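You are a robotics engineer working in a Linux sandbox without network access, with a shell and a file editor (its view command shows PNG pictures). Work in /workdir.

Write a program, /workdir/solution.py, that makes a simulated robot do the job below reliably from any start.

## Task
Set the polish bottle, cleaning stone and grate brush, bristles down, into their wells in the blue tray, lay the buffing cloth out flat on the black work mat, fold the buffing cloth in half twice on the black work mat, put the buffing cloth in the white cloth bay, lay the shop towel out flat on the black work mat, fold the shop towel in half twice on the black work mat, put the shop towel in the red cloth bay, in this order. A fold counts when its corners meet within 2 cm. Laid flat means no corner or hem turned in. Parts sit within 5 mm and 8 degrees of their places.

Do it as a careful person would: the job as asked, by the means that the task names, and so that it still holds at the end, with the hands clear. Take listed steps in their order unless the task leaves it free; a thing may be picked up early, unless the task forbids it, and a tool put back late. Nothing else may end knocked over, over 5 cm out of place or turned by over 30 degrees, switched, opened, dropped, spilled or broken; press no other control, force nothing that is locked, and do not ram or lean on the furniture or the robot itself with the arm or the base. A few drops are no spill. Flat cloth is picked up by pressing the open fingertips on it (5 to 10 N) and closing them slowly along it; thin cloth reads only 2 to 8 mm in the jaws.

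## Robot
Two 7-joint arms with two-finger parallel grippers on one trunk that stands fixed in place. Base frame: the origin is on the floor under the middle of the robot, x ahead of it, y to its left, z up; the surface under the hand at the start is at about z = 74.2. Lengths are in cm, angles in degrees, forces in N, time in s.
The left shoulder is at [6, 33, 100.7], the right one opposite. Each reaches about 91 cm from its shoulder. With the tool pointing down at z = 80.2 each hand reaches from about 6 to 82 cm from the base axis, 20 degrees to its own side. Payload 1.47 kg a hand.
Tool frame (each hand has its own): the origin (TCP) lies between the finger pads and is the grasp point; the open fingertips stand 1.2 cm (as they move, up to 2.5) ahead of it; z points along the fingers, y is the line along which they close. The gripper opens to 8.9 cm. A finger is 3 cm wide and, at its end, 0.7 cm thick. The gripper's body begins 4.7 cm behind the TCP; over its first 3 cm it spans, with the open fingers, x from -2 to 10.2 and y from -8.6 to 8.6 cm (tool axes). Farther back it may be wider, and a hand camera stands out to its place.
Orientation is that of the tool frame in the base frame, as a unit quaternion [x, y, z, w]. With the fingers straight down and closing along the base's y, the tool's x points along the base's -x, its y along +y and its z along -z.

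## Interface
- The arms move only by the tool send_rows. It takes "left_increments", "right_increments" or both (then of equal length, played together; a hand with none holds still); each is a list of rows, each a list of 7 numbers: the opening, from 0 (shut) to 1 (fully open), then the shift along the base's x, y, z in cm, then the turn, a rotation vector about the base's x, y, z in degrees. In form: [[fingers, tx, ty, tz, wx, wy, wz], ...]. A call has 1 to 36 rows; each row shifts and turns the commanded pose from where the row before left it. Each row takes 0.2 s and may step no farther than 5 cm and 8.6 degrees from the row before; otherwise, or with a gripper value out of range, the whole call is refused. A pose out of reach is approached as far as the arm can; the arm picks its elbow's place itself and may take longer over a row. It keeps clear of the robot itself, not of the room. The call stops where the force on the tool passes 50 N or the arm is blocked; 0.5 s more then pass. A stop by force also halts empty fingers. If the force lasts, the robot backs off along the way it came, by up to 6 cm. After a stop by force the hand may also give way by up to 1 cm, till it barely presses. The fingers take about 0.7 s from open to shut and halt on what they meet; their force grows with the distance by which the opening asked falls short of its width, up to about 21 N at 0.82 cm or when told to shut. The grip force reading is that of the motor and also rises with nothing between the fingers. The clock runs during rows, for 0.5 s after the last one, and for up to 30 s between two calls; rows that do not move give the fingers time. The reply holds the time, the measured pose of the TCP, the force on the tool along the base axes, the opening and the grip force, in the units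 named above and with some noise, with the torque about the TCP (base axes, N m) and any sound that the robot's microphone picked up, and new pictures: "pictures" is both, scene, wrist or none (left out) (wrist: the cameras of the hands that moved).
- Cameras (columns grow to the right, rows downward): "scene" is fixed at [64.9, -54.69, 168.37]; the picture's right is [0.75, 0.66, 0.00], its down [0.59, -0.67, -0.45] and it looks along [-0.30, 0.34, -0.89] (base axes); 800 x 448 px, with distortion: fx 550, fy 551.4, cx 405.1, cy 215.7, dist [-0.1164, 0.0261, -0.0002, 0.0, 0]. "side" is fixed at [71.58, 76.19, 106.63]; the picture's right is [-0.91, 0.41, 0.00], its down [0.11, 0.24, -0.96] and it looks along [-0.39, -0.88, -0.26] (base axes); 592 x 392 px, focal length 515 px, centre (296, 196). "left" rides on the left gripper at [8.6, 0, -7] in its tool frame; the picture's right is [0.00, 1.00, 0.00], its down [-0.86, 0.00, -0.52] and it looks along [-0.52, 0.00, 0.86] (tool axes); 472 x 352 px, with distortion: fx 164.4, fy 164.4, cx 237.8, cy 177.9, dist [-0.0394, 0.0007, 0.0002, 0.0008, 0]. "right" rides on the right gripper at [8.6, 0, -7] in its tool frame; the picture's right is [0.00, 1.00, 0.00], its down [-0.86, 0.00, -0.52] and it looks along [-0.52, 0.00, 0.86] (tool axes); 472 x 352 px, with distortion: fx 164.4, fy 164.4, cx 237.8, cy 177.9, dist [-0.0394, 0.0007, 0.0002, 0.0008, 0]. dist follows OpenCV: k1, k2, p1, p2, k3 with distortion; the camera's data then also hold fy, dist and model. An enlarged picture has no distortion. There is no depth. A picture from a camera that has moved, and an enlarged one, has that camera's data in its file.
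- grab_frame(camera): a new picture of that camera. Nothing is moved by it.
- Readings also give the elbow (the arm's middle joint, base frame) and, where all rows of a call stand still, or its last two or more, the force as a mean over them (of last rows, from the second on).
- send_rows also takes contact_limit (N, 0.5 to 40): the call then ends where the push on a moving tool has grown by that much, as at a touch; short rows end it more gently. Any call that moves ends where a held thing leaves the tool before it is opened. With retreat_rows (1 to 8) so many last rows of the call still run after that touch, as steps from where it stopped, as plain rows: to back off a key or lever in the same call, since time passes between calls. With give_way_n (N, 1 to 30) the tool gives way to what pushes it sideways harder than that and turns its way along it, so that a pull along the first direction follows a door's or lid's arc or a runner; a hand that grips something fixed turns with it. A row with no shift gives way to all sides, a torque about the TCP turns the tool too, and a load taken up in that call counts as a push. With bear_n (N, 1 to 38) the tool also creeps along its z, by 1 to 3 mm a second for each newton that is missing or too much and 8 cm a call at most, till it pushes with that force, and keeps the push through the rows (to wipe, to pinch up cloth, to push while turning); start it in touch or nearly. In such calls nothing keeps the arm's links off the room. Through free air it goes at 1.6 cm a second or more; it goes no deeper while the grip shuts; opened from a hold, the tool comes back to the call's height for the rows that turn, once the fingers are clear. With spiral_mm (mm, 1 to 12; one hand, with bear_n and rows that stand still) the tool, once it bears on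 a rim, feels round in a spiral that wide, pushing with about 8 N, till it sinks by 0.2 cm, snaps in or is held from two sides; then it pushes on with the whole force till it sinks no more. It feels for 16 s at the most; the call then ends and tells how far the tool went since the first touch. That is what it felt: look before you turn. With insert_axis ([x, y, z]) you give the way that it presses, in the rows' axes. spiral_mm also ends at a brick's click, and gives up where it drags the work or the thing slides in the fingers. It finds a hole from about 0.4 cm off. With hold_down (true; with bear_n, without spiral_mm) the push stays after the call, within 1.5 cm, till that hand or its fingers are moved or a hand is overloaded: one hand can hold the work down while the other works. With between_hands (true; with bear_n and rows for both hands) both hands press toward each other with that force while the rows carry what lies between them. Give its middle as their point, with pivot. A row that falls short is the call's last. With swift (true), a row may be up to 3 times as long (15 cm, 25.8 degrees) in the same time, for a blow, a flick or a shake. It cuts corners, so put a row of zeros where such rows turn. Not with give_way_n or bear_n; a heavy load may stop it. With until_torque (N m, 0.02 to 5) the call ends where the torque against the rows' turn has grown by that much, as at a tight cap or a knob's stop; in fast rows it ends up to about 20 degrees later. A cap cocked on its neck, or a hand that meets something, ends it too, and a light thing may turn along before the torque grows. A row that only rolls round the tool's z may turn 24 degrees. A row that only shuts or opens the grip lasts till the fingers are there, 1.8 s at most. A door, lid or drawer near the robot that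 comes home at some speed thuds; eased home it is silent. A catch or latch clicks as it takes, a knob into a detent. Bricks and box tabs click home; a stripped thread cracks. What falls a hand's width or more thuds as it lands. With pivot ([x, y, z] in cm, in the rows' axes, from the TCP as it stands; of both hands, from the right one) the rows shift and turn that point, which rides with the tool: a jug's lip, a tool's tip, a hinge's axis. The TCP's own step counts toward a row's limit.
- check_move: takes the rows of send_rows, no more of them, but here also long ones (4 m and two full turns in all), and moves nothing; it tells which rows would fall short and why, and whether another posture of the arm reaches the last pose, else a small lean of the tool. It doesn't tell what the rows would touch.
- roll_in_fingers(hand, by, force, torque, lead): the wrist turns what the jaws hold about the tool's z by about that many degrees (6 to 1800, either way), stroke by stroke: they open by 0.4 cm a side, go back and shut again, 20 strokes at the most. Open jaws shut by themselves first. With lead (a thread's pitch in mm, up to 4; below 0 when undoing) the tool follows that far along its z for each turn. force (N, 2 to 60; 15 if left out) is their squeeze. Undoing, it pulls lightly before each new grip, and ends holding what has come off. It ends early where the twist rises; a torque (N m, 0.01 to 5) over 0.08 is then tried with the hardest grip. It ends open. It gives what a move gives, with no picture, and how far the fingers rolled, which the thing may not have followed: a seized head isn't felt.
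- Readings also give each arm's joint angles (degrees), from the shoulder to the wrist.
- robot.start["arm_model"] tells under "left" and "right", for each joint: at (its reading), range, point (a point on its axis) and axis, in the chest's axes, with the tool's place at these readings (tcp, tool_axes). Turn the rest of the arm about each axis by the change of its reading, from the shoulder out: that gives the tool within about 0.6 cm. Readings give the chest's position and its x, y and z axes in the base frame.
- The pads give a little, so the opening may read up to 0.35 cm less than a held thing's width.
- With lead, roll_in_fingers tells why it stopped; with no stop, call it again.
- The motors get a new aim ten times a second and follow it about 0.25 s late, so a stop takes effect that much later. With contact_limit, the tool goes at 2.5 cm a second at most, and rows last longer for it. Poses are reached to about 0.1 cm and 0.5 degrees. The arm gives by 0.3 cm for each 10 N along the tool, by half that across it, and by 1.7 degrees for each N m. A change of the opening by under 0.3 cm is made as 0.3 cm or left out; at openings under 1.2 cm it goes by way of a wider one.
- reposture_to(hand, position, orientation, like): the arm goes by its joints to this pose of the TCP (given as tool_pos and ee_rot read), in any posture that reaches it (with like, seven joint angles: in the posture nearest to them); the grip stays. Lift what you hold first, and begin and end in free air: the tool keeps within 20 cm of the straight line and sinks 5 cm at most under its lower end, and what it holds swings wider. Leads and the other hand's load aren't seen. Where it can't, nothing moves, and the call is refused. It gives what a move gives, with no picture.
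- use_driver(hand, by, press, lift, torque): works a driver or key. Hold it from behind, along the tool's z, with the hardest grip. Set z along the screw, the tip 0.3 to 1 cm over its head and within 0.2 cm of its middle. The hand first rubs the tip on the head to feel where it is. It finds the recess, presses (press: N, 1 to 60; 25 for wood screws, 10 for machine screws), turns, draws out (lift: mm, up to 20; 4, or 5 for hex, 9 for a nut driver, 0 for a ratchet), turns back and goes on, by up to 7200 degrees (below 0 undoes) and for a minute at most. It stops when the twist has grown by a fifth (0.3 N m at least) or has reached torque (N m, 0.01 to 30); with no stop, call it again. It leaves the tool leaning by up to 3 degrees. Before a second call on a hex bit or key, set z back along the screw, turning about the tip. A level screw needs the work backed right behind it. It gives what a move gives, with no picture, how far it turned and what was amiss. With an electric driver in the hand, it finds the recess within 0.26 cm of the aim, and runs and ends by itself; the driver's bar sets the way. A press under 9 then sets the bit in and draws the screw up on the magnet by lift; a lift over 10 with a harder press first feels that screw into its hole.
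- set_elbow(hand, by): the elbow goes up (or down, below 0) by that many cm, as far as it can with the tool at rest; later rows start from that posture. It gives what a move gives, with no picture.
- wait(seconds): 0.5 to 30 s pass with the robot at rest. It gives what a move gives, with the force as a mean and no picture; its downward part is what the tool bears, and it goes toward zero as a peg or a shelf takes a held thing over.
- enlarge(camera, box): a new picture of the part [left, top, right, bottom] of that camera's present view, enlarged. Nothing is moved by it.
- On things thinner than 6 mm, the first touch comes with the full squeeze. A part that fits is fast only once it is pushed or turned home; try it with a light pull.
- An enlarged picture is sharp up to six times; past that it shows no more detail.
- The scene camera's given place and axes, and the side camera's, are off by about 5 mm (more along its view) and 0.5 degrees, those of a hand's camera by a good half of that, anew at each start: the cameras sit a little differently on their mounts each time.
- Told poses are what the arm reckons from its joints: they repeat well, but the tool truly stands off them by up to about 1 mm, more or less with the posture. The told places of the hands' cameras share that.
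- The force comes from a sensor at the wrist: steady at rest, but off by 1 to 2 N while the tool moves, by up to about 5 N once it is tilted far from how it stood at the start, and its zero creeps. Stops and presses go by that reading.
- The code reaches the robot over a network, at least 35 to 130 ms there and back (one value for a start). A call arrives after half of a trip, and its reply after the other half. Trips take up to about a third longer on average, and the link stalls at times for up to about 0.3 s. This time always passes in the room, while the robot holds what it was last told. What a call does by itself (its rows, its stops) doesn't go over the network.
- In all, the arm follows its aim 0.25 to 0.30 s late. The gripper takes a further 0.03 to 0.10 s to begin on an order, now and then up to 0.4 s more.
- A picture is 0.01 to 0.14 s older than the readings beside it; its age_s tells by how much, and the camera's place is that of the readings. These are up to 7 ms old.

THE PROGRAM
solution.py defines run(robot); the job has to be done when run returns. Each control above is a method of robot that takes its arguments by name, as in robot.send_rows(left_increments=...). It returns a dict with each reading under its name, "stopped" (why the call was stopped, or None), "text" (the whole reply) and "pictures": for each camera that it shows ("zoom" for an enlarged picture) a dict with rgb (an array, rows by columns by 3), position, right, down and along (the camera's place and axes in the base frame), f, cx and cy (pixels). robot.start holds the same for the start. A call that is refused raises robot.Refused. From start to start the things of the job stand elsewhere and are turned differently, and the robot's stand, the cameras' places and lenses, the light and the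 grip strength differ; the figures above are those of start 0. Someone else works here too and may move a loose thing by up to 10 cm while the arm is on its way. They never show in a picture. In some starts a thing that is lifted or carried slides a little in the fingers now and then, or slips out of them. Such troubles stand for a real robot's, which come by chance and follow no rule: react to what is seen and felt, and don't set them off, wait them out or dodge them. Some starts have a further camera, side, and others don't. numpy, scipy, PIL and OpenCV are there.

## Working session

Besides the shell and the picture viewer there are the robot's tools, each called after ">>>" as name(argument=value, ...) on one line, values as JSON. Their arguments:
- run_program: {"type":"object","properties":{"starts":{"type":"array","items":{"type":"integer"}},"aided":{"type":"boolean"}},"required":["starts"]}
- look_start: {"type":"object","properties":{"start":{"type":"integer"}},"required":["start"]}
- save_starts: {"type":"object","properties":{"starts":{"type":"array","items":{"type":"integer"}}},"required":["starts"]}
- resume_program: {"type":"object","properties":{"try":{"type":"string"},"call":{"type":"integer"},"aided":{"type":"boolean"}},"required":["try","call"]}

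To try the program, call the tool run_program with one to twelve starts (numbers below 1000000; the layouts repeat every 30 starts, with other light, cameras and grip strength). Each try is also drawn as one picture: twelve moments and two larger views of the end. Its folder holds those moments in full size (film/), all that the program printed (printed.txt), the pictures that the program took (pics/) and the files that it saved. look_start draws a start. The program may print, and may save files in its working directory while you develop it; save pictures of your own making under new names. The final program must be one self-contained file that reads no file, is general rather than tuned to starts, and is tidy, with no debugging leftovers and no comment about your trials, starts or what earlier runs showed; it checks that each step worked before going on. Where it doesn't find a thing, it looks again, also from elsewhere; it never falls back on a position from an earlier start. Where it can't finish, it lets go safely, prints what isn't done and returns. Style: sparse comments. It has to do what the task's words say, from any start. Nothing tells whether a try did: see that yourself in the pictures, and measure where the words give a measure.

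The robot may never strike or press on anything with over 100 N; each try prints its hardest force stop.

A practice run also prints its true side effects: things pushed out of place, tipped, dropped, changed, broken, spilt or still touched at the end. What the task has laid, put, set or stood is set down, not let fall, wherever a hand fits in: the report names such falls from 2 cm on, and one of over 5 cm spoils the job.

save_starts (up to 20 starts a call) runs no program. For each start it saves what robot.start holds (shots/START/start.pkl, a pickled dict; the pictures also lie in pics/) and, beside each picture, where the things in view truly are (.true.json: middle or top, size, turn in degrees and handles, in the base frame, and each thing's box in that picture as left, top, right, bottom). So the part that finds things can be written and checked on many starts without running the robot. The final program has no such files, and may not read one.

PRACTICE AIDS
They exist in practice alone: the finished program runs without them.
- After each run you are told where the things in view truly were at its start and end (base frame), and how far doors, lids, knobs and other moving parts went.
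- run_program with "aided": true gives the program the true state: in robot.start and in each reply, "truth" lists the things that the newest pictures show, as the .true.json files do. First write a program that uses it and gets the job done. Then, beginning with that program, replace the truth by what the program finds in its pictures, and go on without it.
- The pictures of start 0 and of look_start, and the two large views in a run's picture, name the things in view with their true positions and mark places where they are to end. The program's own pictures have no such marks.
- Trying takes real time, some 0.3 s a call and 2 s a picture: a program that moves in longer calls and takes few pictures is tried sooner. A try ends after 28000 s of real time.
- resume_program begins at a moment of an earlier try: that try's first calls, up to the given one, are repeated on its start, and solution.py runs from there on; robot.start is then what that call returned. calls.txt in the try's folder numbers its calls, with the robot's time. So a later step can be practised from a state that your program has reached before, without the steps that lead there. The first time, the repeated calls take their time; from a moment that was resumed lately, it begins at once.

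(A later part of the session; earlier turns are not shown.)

View /workdir/view/m.png

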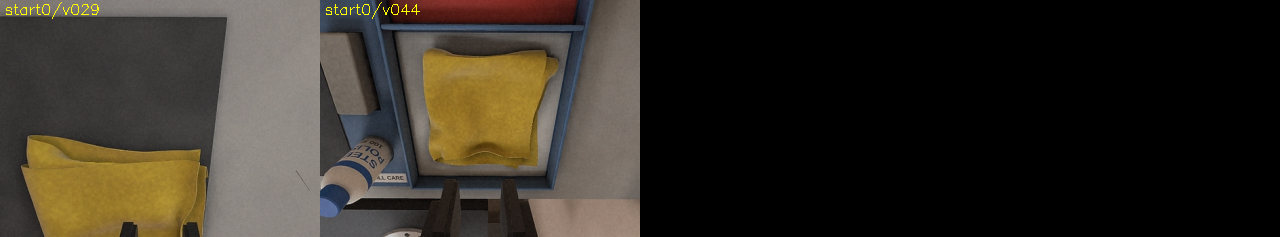

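```bash
cd /workdir; ls; wc -l src/*; cat src/p0_head.py src/p3_body.py
```

```text
dev
pics
runs
shots
solution.py
src
start0
view
   42 src/p0_head.py
  270 src/p1_vision.py
   46 src/p2_things.py
  149 src/p3_body.py
  335 src/p4_parts.py
   62 src/p5_sheets.py
  231 src/p6_cloth.py
 1135 total
"""Packs the grill care kit: three parts into their wells, two cloths folded twice into their bays."""
import cv2
import numpy as np
from scipy.spatial.transform import Rotation

HANDS = ('left', 'right')
TABLE, MAT, STRIP, WELL_FLOOR, TRAY_TOP = 74.0, 74.2, 76.35, 74.4, 77.0
UP = np.array([0., 0., 1.])


class Trouble(Exception):
    """A step could not be done."""


def vec(*v):
    return np.hstack(v).astype(float)


def norm(v):
    return float(np.linalg.norm(v))


def unit(v):
    return np.asarray(v, float) / max(norm(v), 1e-9)


def bearing(v):
    return float(np.degrees(np.arctan2(v[1], v[0])))


def toward(angle):
    return vec(np.cos(np.radians(angle)), np.sin(np.radians(angle)))


def turn(*rotvec):
    return Rotation.from_rotvec(vec(*rotvec), degrees=True).as_matrix()


def wrap(angle, period=360):
    return (angle + period / 2) % period - period / 2


# ---------------------------------------------------------------- the arms

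SHOULDER = {'left': vec(6, 33), 'right': vec(6, -33)}
SIDE = {'left': 1, 'right': -1}
FULL_WIDTH = 8.9
FINGERS_DOWN = np.diag([-1., 1., -1.])


def tool_axes(yaw, lean=(0, 0)):
    """Yaw 0 has the camera toward the robot; lean is the level vector, in degrees, along which the fingers point."""
    return turn(lean[1], -lean[0], 0) @ turn(0, 0, yaw) @ FINGERS_DOWN


def finger_reach(width):
    """How far the fingertips stand ahead of the TCP."""
    return np.sqrt(5.4 ** 2 - (max(width - 1.9, 0) / 2) ** 2) - 2.88


def spare_reach(hand, place):
    """How much farther the upright tool could go from its shoulder."""
    return np.sqrt(72.3 ** 2 - max(place[2] - 77, 0) ** 2) - norm(place[:2] - SHOULDER[hand])


def reaching_lean(hand, place):
    return unit(place[:2] - SHOULDER[hand]) * np.clip((1 - spare_reach(hand, place)) / .38, 0, 35)


def wrist_yaw(hand, place, yaw, period=360, near=None):
    """The yaw, among those that differ by the period, that the wrist reaches best."""
    middle = bearing(place[:2] - SHOULDER[hand]) + SIDE[hand] * 172
    options = [yaw + k * period for k in range(-12, 13)]
    allowed = [a for a in options if abs(a - middle) < 168] or [min(options, key=lambda a: abs(a - middle))]
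    return min(allowed, key=lambda a: abs(a - (middle if near is None else near)))


class Body:
    def __init__(self, robot):
        self.robot, self.now = robot, robot.start
        self.width = {h: self.opening(h) if self.opening(h) > 5 else 0 for h in HANDS}
        self.mounts = {h: Mount() for h in HANDS}

    def place(self, hand):
        return vec(self.now[hand + '_tool_pos'])

    def axes(self, hand):
        return Rotation.from_quat(self.now[hand + '_ee_rot']).as_matrix()

    def opening(self, hand):
        return self.now[hand + '_opening']

    def force(self, hand):
        return vec(self.now[hand + '_ft_force'])

    def lean(self, hand):
        z = self.axes(hand)[:, 2]
        return unit(z[:2]) * np.degrees(np.arctan2(norm(z[:2]), -z[2]))

    def yaw(self, hand):
        lean = self.lean(hand)
        yaw = bearing(-turn(-lean[1], lean[0], 0) @ self.axes(hand)[:, 0])
        wound = bearing(self.place(hand)[:2] - SHOULDER[hand]) + SIDE[hand] * (171 + self.now[hand + '_joint angles'][6])
        return wound + wrap(yaw - wound)

    def call(self, control, **arguments):
        try:
            self.now = getattr(self.robot, control)(**arguments)
        except self.robot.Refused as refusal:
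            raise Trouble(f'{control} was refused: {refusal}')
        return self.now

    def look(self, hand):
        picture = self.robot.grab_frame(camera=hand)['pictures'][hand]
        return View(picture, self.mounts[hand], self.opening(hand))

    def plan(self, paths, step, spin):
        """Rows for each hand's stations, which may give: to, by, z, yaw, lean, width and the least number of rows."""
        at = {h: dict(to=self.place(h), yaw=self.yaw(h), lean=self.lean(h), width=self.width[h]) for h in paths}
        rows = {h: [] for h in paths}
        for index in range(max(map(len, paths.values()))):
            goal, count = {}, 1
            for h, path in paths.items():
                station = path[index] if index < len(path) else {}
                g = goal[h] = {key: station.get(key, value) for key, value in at[h].items()}
                g['to'], g['lean'] = vec(g['to']) + station.get('by', 0), vec(g['lean'])
                g['to'][2] = station.get('z', g['to'][2])
                swing = abs(g['yaw'] - at[h]['yaw']) + norm(g['lean'] - at[h]['lean'])
                count = max(count, station.get('rows', 1), int(np.ceil(max(norm(g['to'] - at[h]['to']) / step, swing / spin) - .02)))
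            for h, g in goal.items():
                poses = [{key: value + (g[key] - value) * k / count for key, value in at[h].items()} for k in range(count + 1)]
                for a, b in zip(poses, poses[1:]):
                    twist = Rotation.from_matrix(tool_axes(b['yaw'], b['lean']) @ tool_axes(a['yaw'], a['lean']).T)
                    rows[h].append(vec(np.clip(b['width'] / FULL_WIDTH, 0, 1), b['to'] - a['to'], twist.as_rotvec(degrees=True)).tolist())
            at = goal
        return rows, at

    def move(self, paths, step=4.5, spin=8.2, may_empty=False, **options):
        """Moves the hands together; tells whether a touch ended it, and raises Trouble for any other early end."""
        rows, goal = self.plan(paths, step, spin)
        for first in range(0, max(map(len, rows.values())), 36):
            self.call('send_rows', **{h + '_increments': r[first:first + 36] for h, r in rows.items()}, **options)
            self.width.update({h: r[first:first + 36][-1][0] * FULL_WIDTH for h, r in rows.items()})
            stop = self.now['stopped']
            if stop and 'as much as was asked' in stop:
                return True
            if stop and may_empty and 'left the tool' in stop:
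                return False
            if stop:
                raise Trouble(stop)
        free = slice(2) if 'bear_n' in options else slice(3)
        if any(norm((self.place(h) - g['to'])[free]) > 1.2 for h, g in goal.items()):
            raise Trouble('a hand fell short of its place')
        return False

    def go(self, hand, *stations, **options):
        return self.move({hand: stations}, **options)

    def can(self, paths):
        rows = self.plan(paths, 60, 45)[0]
        try:
            return 'every row is in reach' in self.robot.check_move(**{h + '_increments': r for h, r in rows.items()})['text']
        except self.robot.Refused:
            return False

    def raise_elbow(self, hand):
        """Brings the arm back into the upright plane through its hand: clear of the walls and of its joints' ends."""
        joints = self.now[hand + '_joint angles']
        if abs(joints[2]) > 35 or abs(joints[4]) > 15:
            like = [bearing(self.place(hand)[:2] - SHOULDER[hand]), joints[1] * np.cos(np.radians(joints[2])), 0, joints[3], 0, *joints[5:]]
            try:
                self.call('reposture_to', hand=hand, position=self.place(hand).tolist(), orientation=self.now[hand + '_ee_rot'], like=like)
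            except Trouble as trouble:
                log('REPOSTURE', trouble)

    def fly(self, goals, height=92):
        """Takes empty hands, over everything on the table, to their goals: a place and a yaw each."""
        paths = {}
        for h, (place, yaw) in goals.items():
            here, there = self.place(h), vec(place[:2], max(place[2], height))
            rise = vec(here[:2], max(here[2], height))
            paths[h] = [dict(to=rise, lean=reaching_lean(h, rise)), dict(to=there, yaw=yaw, lean=reaching_lean(h, there))]
            if place[2] < height:
                paths[h].append(dict(to=place, lean=reaching_lean(h, place)))
        if all(self.place(h)[2] > height - .5 for h in goals):
            paths = {h: path[1:] for h, path in paths.items()}
        self.move(paths)
        for h in goals:
            self.raise_elbow(h)
```

```bash
cd /workdir; cat src/p5_sheets.py src/p6_cloth.py
```

```text
# ---------------------------------------------------------------- cloths as seen

CLOTH = 27.8
NEAR_RIGHT, FAR_RIGHT, FAR_LEFT, NEAR_LEFT = range(4)


class Cloth:
    def __init__(self, name, tint, bay):
        self.name, self.tint, self.bay = name, tint, bay


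CLOTHS = (Cloth('buffing cloth', 'yellow', WHITE_BAY), Cloth('shop towel', 'green', RED_BAY))


def leftward(v):
    return vec(-v[1], v[0])


class Sheet:
    """A cloth's outline from above. Side k runs counter-clockwise from corner k to the next."""

    def __init__(self, rim, views, is_whole):
        self.rim, self.views, self.is_whole = rim, views, is_whole
        self.area = cv2.contourArea(np.float32(rim))
        box = cv2.boxPoints(cv2.minAreaRect(np.float32(rim)))
        self.centre = vec(box.mean(0))
        tips = sorted(box, key=lambda p: (bearing(p - self.centre) + 180) % 360)
        for k in list(range(4)) * 3:
            tips[k] = rim[(rim @ leftward(tips[k - 1] - tips[(k + 1) % 4])).argmax()]
        self.tips = np.roll(tips, -np.argmin(np.sum(tips, 1)), 0)
        self.outs = np.array([-leftward(unit(self.tips[(k + 1) % 4] - self.tips[k])) for k in range(4)])
        self.corners = np.array([self.full_corner(k) for k in range(4)])
        self.sides = np.linalg.norm(np.roll(self.corners, -1, 0) - self.corners, axis=1)
        self.gaps = np.array([np.linalg.norm(rim - corner, axis=1).min() for corner in self.corners])

    def full_corner(self, k):
        """Where the corner would be if none of it were turned in."""
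        near, outs = self.rim[np.linalg.norm(self.rim - self.tips[k], axis=1) < 5], self.outs[[k - 1, k]]
        return np.linalg.lstsq(outs, (near @ outs.T).max(0), rcond=.05)[0]

    def edge(self, place, out):
        """The outermost point of the cloth in front of a finger at this place."""
        ahead = self.rim[np.abs((self.rim - place) @ leftward(out)) < 1.2]
        return place + out * ((ahead - place) @ out).max() if len(ahead) else place


def find_sheet(cloth, views, grid, z):
    shown, weights = np.zeros(grid.shape), np.zeros(grid.shape)
    for view in views:
        rgb, seen = view.plan(grid, z)
        weight = seen / (((grid.xy - view.place[:2]) ** 2).sum(-1) + (view.place[2] - z) ** 2) ** 3
        shown, weights = shown + weight * colour(cloth.tint, rgb), weights + weight
    mask = cv2.morphologyEx(np.uint8(shown > .6 * weights), cv2.MORPH_CLOSE, np.ones((5, 5)))
    contours = cv2.findContours(mask, cv2.RETR_EXTERNAL, cv2.CHAIN_APPROX_NONE)[0]
    rim = max(contours, key=cv2.contourArea, default=None)
    if rim is None or cv2.contourArea(rim) * grid.cell ** 2 < 20:
        return None
    columns, rows = rim[:, 0].T
    is_whole = cv2.erode(np.uint8(weights > 0), np.ones((5, 5)))[rows, columns].all()
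    return Sheet(grid.xy[rows, columns], views, is_whole)


# ---------------------------------------------------------------- handling cloth

INSET, END_INSET, BITES = 1.7, 3.4, {1: 3.3, 2: 3.4, 4: 3.6}
AHEAD = vec(1, 0)


class Grip:
    """A pinch at a cloth's edge: one finger rests on the cloth, the other sweeps the edge toward it."""

    def __init__(self, edge, out, yaw, layers=1):
        self.edge, self.out, self.yaw, self.layers = edge, out, yaw, layers
        self.bite = BITES[layers]
        self.widths = np.linspace(self.bite + 1.3, .7, 10)

    def station(self, width, above=0):
        """The hand leans just enough for the outer finger to reach the floor beside the cloth."""
        drop, steepest = {1: (.11, 2.5), 2: (.19, 6), 4: (.25, 4.5)}[self.layers]
        lean = -self.out * min(np.degrees(drop / (width + .7)), steepest)
        _, across, along = tool_axes(self.yaw, lean).T
        pad = vec(self.edge - self.out * self.bite, MAT - .1 + drop + above)
        place = pad - along * finger_reach(width) + across * np.sign(across[:2] @ self.out) * width / 2
        return dict(to=place, yaw=self.yaw, lean=lean, width=width)

    def sweep(self):
        stations = [self.station(width) for width in self.widths]
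        return [dict(rows=3)] + [dict(by=(b['to'] - a['to']) * (1, 1, 0), lean=b['lean'], width=b['width']) for a, b in zip(stations, stations[1:])]


class Folder(Bench):
    def __init__(self, robot):
        super().__init__(robot)
        self.last_seen = None

    def work_spot(self):
        """Where the middle of a spread cloth is best: on the mat, in easy reach, and away from the bottle."""
        x, y = self.mat.place[:2]
        return vec(np.clip(47, x - 1, x + 4), y + 1.2)

    def see(self, cloth, views, around):
        low = np.maximum(around - 26, self.mat.place[:2] - (23, 50))
        high = np.minimum(around + 26, self.mat.place[:2] + (40, 59))
        return find_sheet(cloth, views, Grid(low, high, .15), MAT + .1)

    def look_over(self, around, height):
        x = np.clip(around[0], 40, 56)
        if around[1] > self.mat.place[1] + 12:
            self.make_way('left')
            goals = {'left': (vec(x, around[1], height + 8), 270)}
        else:
            y = max(around[1], self.mat.place[1] - 8)
            goals = {'left': (vec(x, y + 12, height), 270), 'right': (vec(x, y - 12, height), -90)}
        self.fly(goals, 90)
        return [self.look(hand) for hand in goals]

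    def inspect(self, cloth):
        """The cloth's whole outline, sought first where it was last known to be."""
        mat = self.mat.place[:2]
        for around in (self.last_seen, mat + (0, 34), mat, mat + (14, 36), mat + (0, 18), mat - (0, 15)):
            views = []
            for height in (94, 97, 100):
                views = views + self.look_over(around, height)
                sheet = self.see(cloth, views, around)
                if not sheet:
                    break
                around = self.last_seen = sheet.centre
                if sheet.is_whole:
                    return sheet
        raise Trouble(f'the {cloth.name} is not to be found')

    def aim(self, cloth, sheet, grips_on):
        """Hovers over the grips that grips_on names for an outline, and returns them as seen from there."""
        grips = grips_on(sheet)
        self.fly({h: (vec(g.station(4)['to'][:2], 86), g.yaw) for h, g in grips.items()}, 86)
        closer = self.see(cloth, sheet.views + [self.look(h) for h in grips], sheet.centre)
        if not closer or max(norm(grips[h].edge - g.edge) for h, g in grips_on(closer).items()) > 1.5:
            raise Trouble('the cloth is not where it was')
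        return grips_on(closer)

    def pinch(self, grips):
        self.move({h: [g.station(g.widths[0], above) for above in (4, .8)] for h, g in grips.items()})
        self.move({h: [dict(g.station(g.widths[0], .25), rows=2), dict(rows=1)] for h, g in grips.items()})
        self.move({h: g.sweep() for h, g in grips.items()}, bear_n=6)
        self.move({h: [dict(by=-.22 * self.axes(h)[:, 2], rows=2)] for h in grips})
        loose = list(grips)
        for _ in range(4):
            self.move({h: [dict(width=0)] for h in loose})
            loose = [h for h in loose if self.now[h + '_gripper_force'] < 11]
            if not loose:
                break
            self.move({h: [dict(width=self.opening(h) + .4)] for h in loose})
        self.check_pinch(grips)

    def check_pinch(self, hands):
        if any(self.opening(h) < .08 or self.width[h] > 0 for h in hands):
            raise Trouble('the cloth is not in the fingers')

    def corner_grip(self, sheet, side, end, yaw, layers=1, inset=INSET):
        """The grip on that side of the outline, at its first (0) or second (1) corner."""
        out = sheet.outs[side]
        place = sheet.corners[(side + end) % 4] + leftward(out) * inset * (1 - 2 * end)
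        return Grip(sheet.edge(place, out), out, yaw + wrap(bearing(out) + 90 - yaw, 180), layers)

    def far_grips(self, sheet):
        return {'right': self.corner_grip(sheet, 1, 0, -90), 'left': self.corner_grip(sheet, 1, 1, 270)}

    def tighten(self, most):
        """Draws the hem between the hands straight, and returns half their distance."""
        along = unit(self.place('left') - self.place('right'))
        self.move({h: [dict(by=SIDE[h] * along * most / 2, rows=int(most / .25))] for h in HANDS}, contact_limit=2)
        pull = (self.force('right') - self.force('left')) @ along / 2
        self.move({h: [dict(by=-SIDE[h] * along * np.clip((pull - .5) * .04, 0, .3), rows=2)] for h in HANDS})
        self.check_pinch(HANDS)
        return norm(self.place('left') - self.place('right')) / 2

    def carry_hem(self, half, stations, **options):
        """Moves the hem between the hands through stations of its middle, its outward bearing, and a lean along that."""
        paths = {h: [] for h in HANDS}
        for middle, angle, lean in stations:
            for h, yaw in zip(HANDS, (270, -90)):
                place = middle + vec(leftward(toward(angle)), 0) * SIDE[h] * half
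                paths[h].append(dict(to=place, yaw=yaw + angle, lean=toward(angle) * lean + reaching_lean(h, place) * (place[2] > 85)))
        self.move(paths, **options)
        self.check_pinch(HANDS)

    def press_drag(self, strokes, shift=None, layers=1):
        """Shut fingers come down on the cloth along their stations, press on it, and draw it along."""
        touch = MAT + finger_reach(0) - .1 + .1 * layers
        paths = {h: [dict(to=vec(xy, touch + up), yaw=yaw, lean=(0, 0), width=0, rows=2) for xy, up in way] for h, (way, yaw) in strokes.items()}
        self.move({h: [dict(path[0], z=80)] + path for h, path in paths.items()})
        self.move({h: [dict(rows=2)] + ([dict(by=vec(shift[h], 0), rows=int(2 * norm(shift[h])) + 1)] if shift else []) for h in strokes}, bear_n=3)
        self.move({h: [dict(by=.6 * UP, rows=2), dict(z=80)] for h in strokes}, may_empty=True)

    def slip_off(self, hands):
        self.move({h: [dict(width=1.8, rows=2), dict(by=-3 * self.axes(h)[:, 2], rows=2), dict(z=82, lean=(0, 0))] for h in hands}, may_empty=True)

    def shortfall(self, sheet):
        return -spare_reach('right', self.far_grips(sheet)['right'].station(4)['to'])

    def fetch(self, cloth, sheet):
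        """Draws the far hem toward the right hand's reach with a left fingertip, which must not cross the mat's edge."""
        self.make_way('left')
        need, (x, y) = self.shortfall(sheet) + 1.5, self.mat.place[:2]
        spot = sheet.edge(sheet.corners[[NEAR_LEFT, NEAR_RIGHT]].mean(0), sheet.outs[3]) - sheet.outs[3] * 1.1
        shift = vec(max(max(29, x - 20) - spot[0], -need / .6 - CLOTH + sheet.sides[0]), min(y + 19 - sheet.rim[:, 1].min(), 0))
        if shift[0] > -3:
            spot = sheet.corners[FAR_RIGHT] - 2.2 * (sheet.outs[0] + sheet.outs[1])
            aside = np.clip(sheet.corners[FAR_RIGHT][1] - y - 17.5, 0, need / .75)
            shift = -vec(np.clip((need - aside * .75) / .6, 0, max(sheet.sides[0] - 21, 1)), aside)
        self.fly({'left': (vec(spot, 86), 270)}, 86)
        self.press_drag({'left': ([(spot, 0)], 270)}, {'left': shift})
        self.last_seen = sheet.centre + shift * .8

    def spread(self, cloth, sheet):
        """Lifts the cloth by its far corners till it hangs free, and lays it out trailing."""
        self.pinch(self.aim(cloth, sheet, self.far_grips))
        self.move({h: [dict(by=vec(-sheet.outs[1], 3))] for h in HANDS}, step=2)
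        half = self.tighten(3)
        spot = self.last_seen = self.work_spot()
        middle, angle = (self.place('left') + self.place('right')) / 2, bearing(self.place('left') - self.place('right')) - 90
        self.carry_hem(half, [(vec(max(middle[0] - 10, 36), middle[1] - 2, 104), angle, 0), (vec(spot - (17, 0), 104), 0, 0)], step=3)
        self.carry_hem(half, [(vec(spot + (x, 0), z), 0, lean) for x, z, lean in TRAIL], step=2)
        self.slip_off(HANDS)

    def iron(self, sheet):
        """Presses out the arch that the pinch leaves along the far hem, and takes up the slack at the near corners."""
        out = sheet.outs[1]
        for marks in ((.065, .66), (.34, .935)):
            edges = [sheet.edge(sheet.corners[FAR_RIGHT] + leftward(out) * mark * sheet.sides[1], out) for mark in marks]
            self.press_drag({h: ([(edge - out * inward, up) for inward, up in ((.7, 1.6), (1.2, .7), (1.5, .15))], yaw + bearing(out))
                             for h, yaw, edge in zip(('right', 'left'), (-90, 270), edges)})
        spots = {h: sheet.corners[k] - 2 * (sheet.outs[k] + sheet.outs[k - 1]) for h, k in (('right', NEAR_RIGHT), ('left', NEAR_LEFT))}
        self.press_drag({h: ([(spots[h], .15)], self.yaw(h)) for h in HANDS}, {h: -1.6 * out + .4 * SIDE[h] * leftward(out) for h in HANDS})

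    def smooth_off(self, ahead, length, heights):
        """Lets a turned-over edge go, strokes it open with the trailing fingers, and presses it down to these heights."""
        low = {h: MAT + finger_reach(2.4) + height for h, height in zip(HANDS, heights)}
        self.move({h: [dict(by=vec(ahead * .8, 0), width=2.4, rows=2),
                       dict(by=vec(ahead * (length - 2.2), 0), z=low[h] + 1, lean=self.lean(h) - ahead * (self.lean(h) @ ahead), rows=3),
                       dict(by=vec(ahead * 1.2, 0), z=low[h] + .4, rows=3), dict(by=vec(ahead * .2, 0), z=low[h], rows=3), dict(rows=2),
                       dict(by=vec(ahead * .3, 1), rows=2), dict(z=82)] for h in HANDS}, may_empty=True)

    def first_fold(self, cloth, sheet):
        """Far corners onto near corners."""
        self.pinch(self.aim(cloth, sheet, self.far_grips))
        self.move({h: [dict(by=vec(-sheet.outs[1] * 1.5, 3))] for h in HANDS}, step=2)
        half = self.tighten(1.5)
        goal, out = sheet.corners[[NEAR_LEFT, NEAR_RIGHT]].mean(0), sheet.outs[3]
        self.last_seen = goal - out * CLOTH / 4
        self.carry_hem(half, [(vec(goal - out * s, z), bearing(-out), lean) for s, z, lean in FLIP], step=2)
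        self.smooth_off(out, 3.5, (.15, .15))

    def second_fold(self, cloth, sheet, flat):
        """Right end onto left end. The hands lean apart, to have room so close together."""
        start, goal = (min(flat.corners[k], sheet.corners[k], key=lambda c: norm(c - sheet.corners[k]) or 1.6) for k in (NEAR_RIGHT, NEAR_LEFT))
        out, far = sheet.outs[0], leftward(sheet.outs[0])
        self.fly({'right': (vec(start + far * END_INSET - out, 86), bearing(far))}, 86)
        self.pinch(self.aim(cloth, sheet, lambda s: {'right': Grip(s.edge(start + far * END_INSET, out), out, bearing(far), 2)}))
        inset = (self.place('right')[:2] - start) @ far
        self.go('right', dict(by=vec(-far * .65, .5), lean=far * 15, rows=3))
        place = sheet.corners[FAR_RIGHT] - far * 1.8
        self.pinch(self.aim(cloth, sheet, lambda s: {'left': Grip(s.edge(place, out), out, bearing(far) + 180, 2)}))
        leans = {'left': -14, 'right': 12}
        self.move({h: [dict(by=vec(-out + far * (.6 if h == 'left' else .1), 3), lean=far * leans[h])] for h in HANDS}, step=2)
        insets = {h: inset + .4 + (self.place(h) - self.place('right'))[:2] @ far for h in HANDS}
        out, far = sheet.outs[2], -leftward(sheet.outs[2])
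        self.last_seen = sheet.centre + out * CLOTH / 4
        self.move({h: [dict(to=vec(goal + far * insets[h] - out * s, z), yaw=bearing(far) + 180 * (h == 'left'), lean=far * leans[h] - out * lean)
                       for s, z, lean in FLIP] for h in HANDS}, step=2)
        self.check_pinch(HANDS)
        self.smooth_off(out, 3.9, (1.2, .45))
        self.move({h: [dict(by=vec(-far * leans[h] / 3, 4), lean=(0, 0))] for h in HANDS})

    def put_away(self, cloth, sheet):
        """Lifts the packet by its last crease, and draws it in over the bay's outer wall so that it lies down in one piece."""
        self.park('left')
        out = sheet.outs[0]
        self.pinch(self.aim(cloth, sheet, lambda s: {'right': Grip(s.edge(s.corners[:2].mean(0), out), out, bearing(out) - 90 * np.sign(cloth.bay[0]), 4)}))
        self.go('right', *[dict(by=vec(-out * back, up), lean=(0, 0)) for back, up in ((1.5, 4.5), (3.5, 4), (4, 2.5), (1, 4))], step=2)
        bay, outward = self.in_tray(cloth.bay)[:2], self.tray.axes[:2, 0] * np.sign(cloth.bay[0])
        self.last_seen = bay
        self.go('right', dict(z=103), dict(to=vec(max(bay[0], 40), bay[1] + 4, 103), yaw=bearing(self.tray.axes[:, 0]) - 270), step=3)
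        self.go('right', *[dict(to=vec(bay + outward * s, z), lean=outward * lean) for s, z, lean in SLIDE_IN], step=1.5)
        self.check_pinch(['right'])
        self.go('right', dict(by=vec(-outward * .8, .3), width=2.4, rows=2), dict(by=vec(-outward, 2), rows=3), dict(by=3 * UP), dict(z=92, lean=(0, 0)), may_empty=True)


TRAIL = ((-12, 101.5, 0), (5.6, 84, 10), (9.6, 79.3, 28), (10.2, 77.1, 35))
FLIP = ((20.8, 83.5, 0), (15.9, 86.5, 0), (9.9, 85, 5), (6, 80.5, 12), (2.3, 78.3, 12))
SLIDE_IN = ((8, 99, 15), (11, 94, 30), (10, 90, 30), (3.5, 85.5, 30), (-1, 81.5, 30), (-6, 77.8, 30))
```

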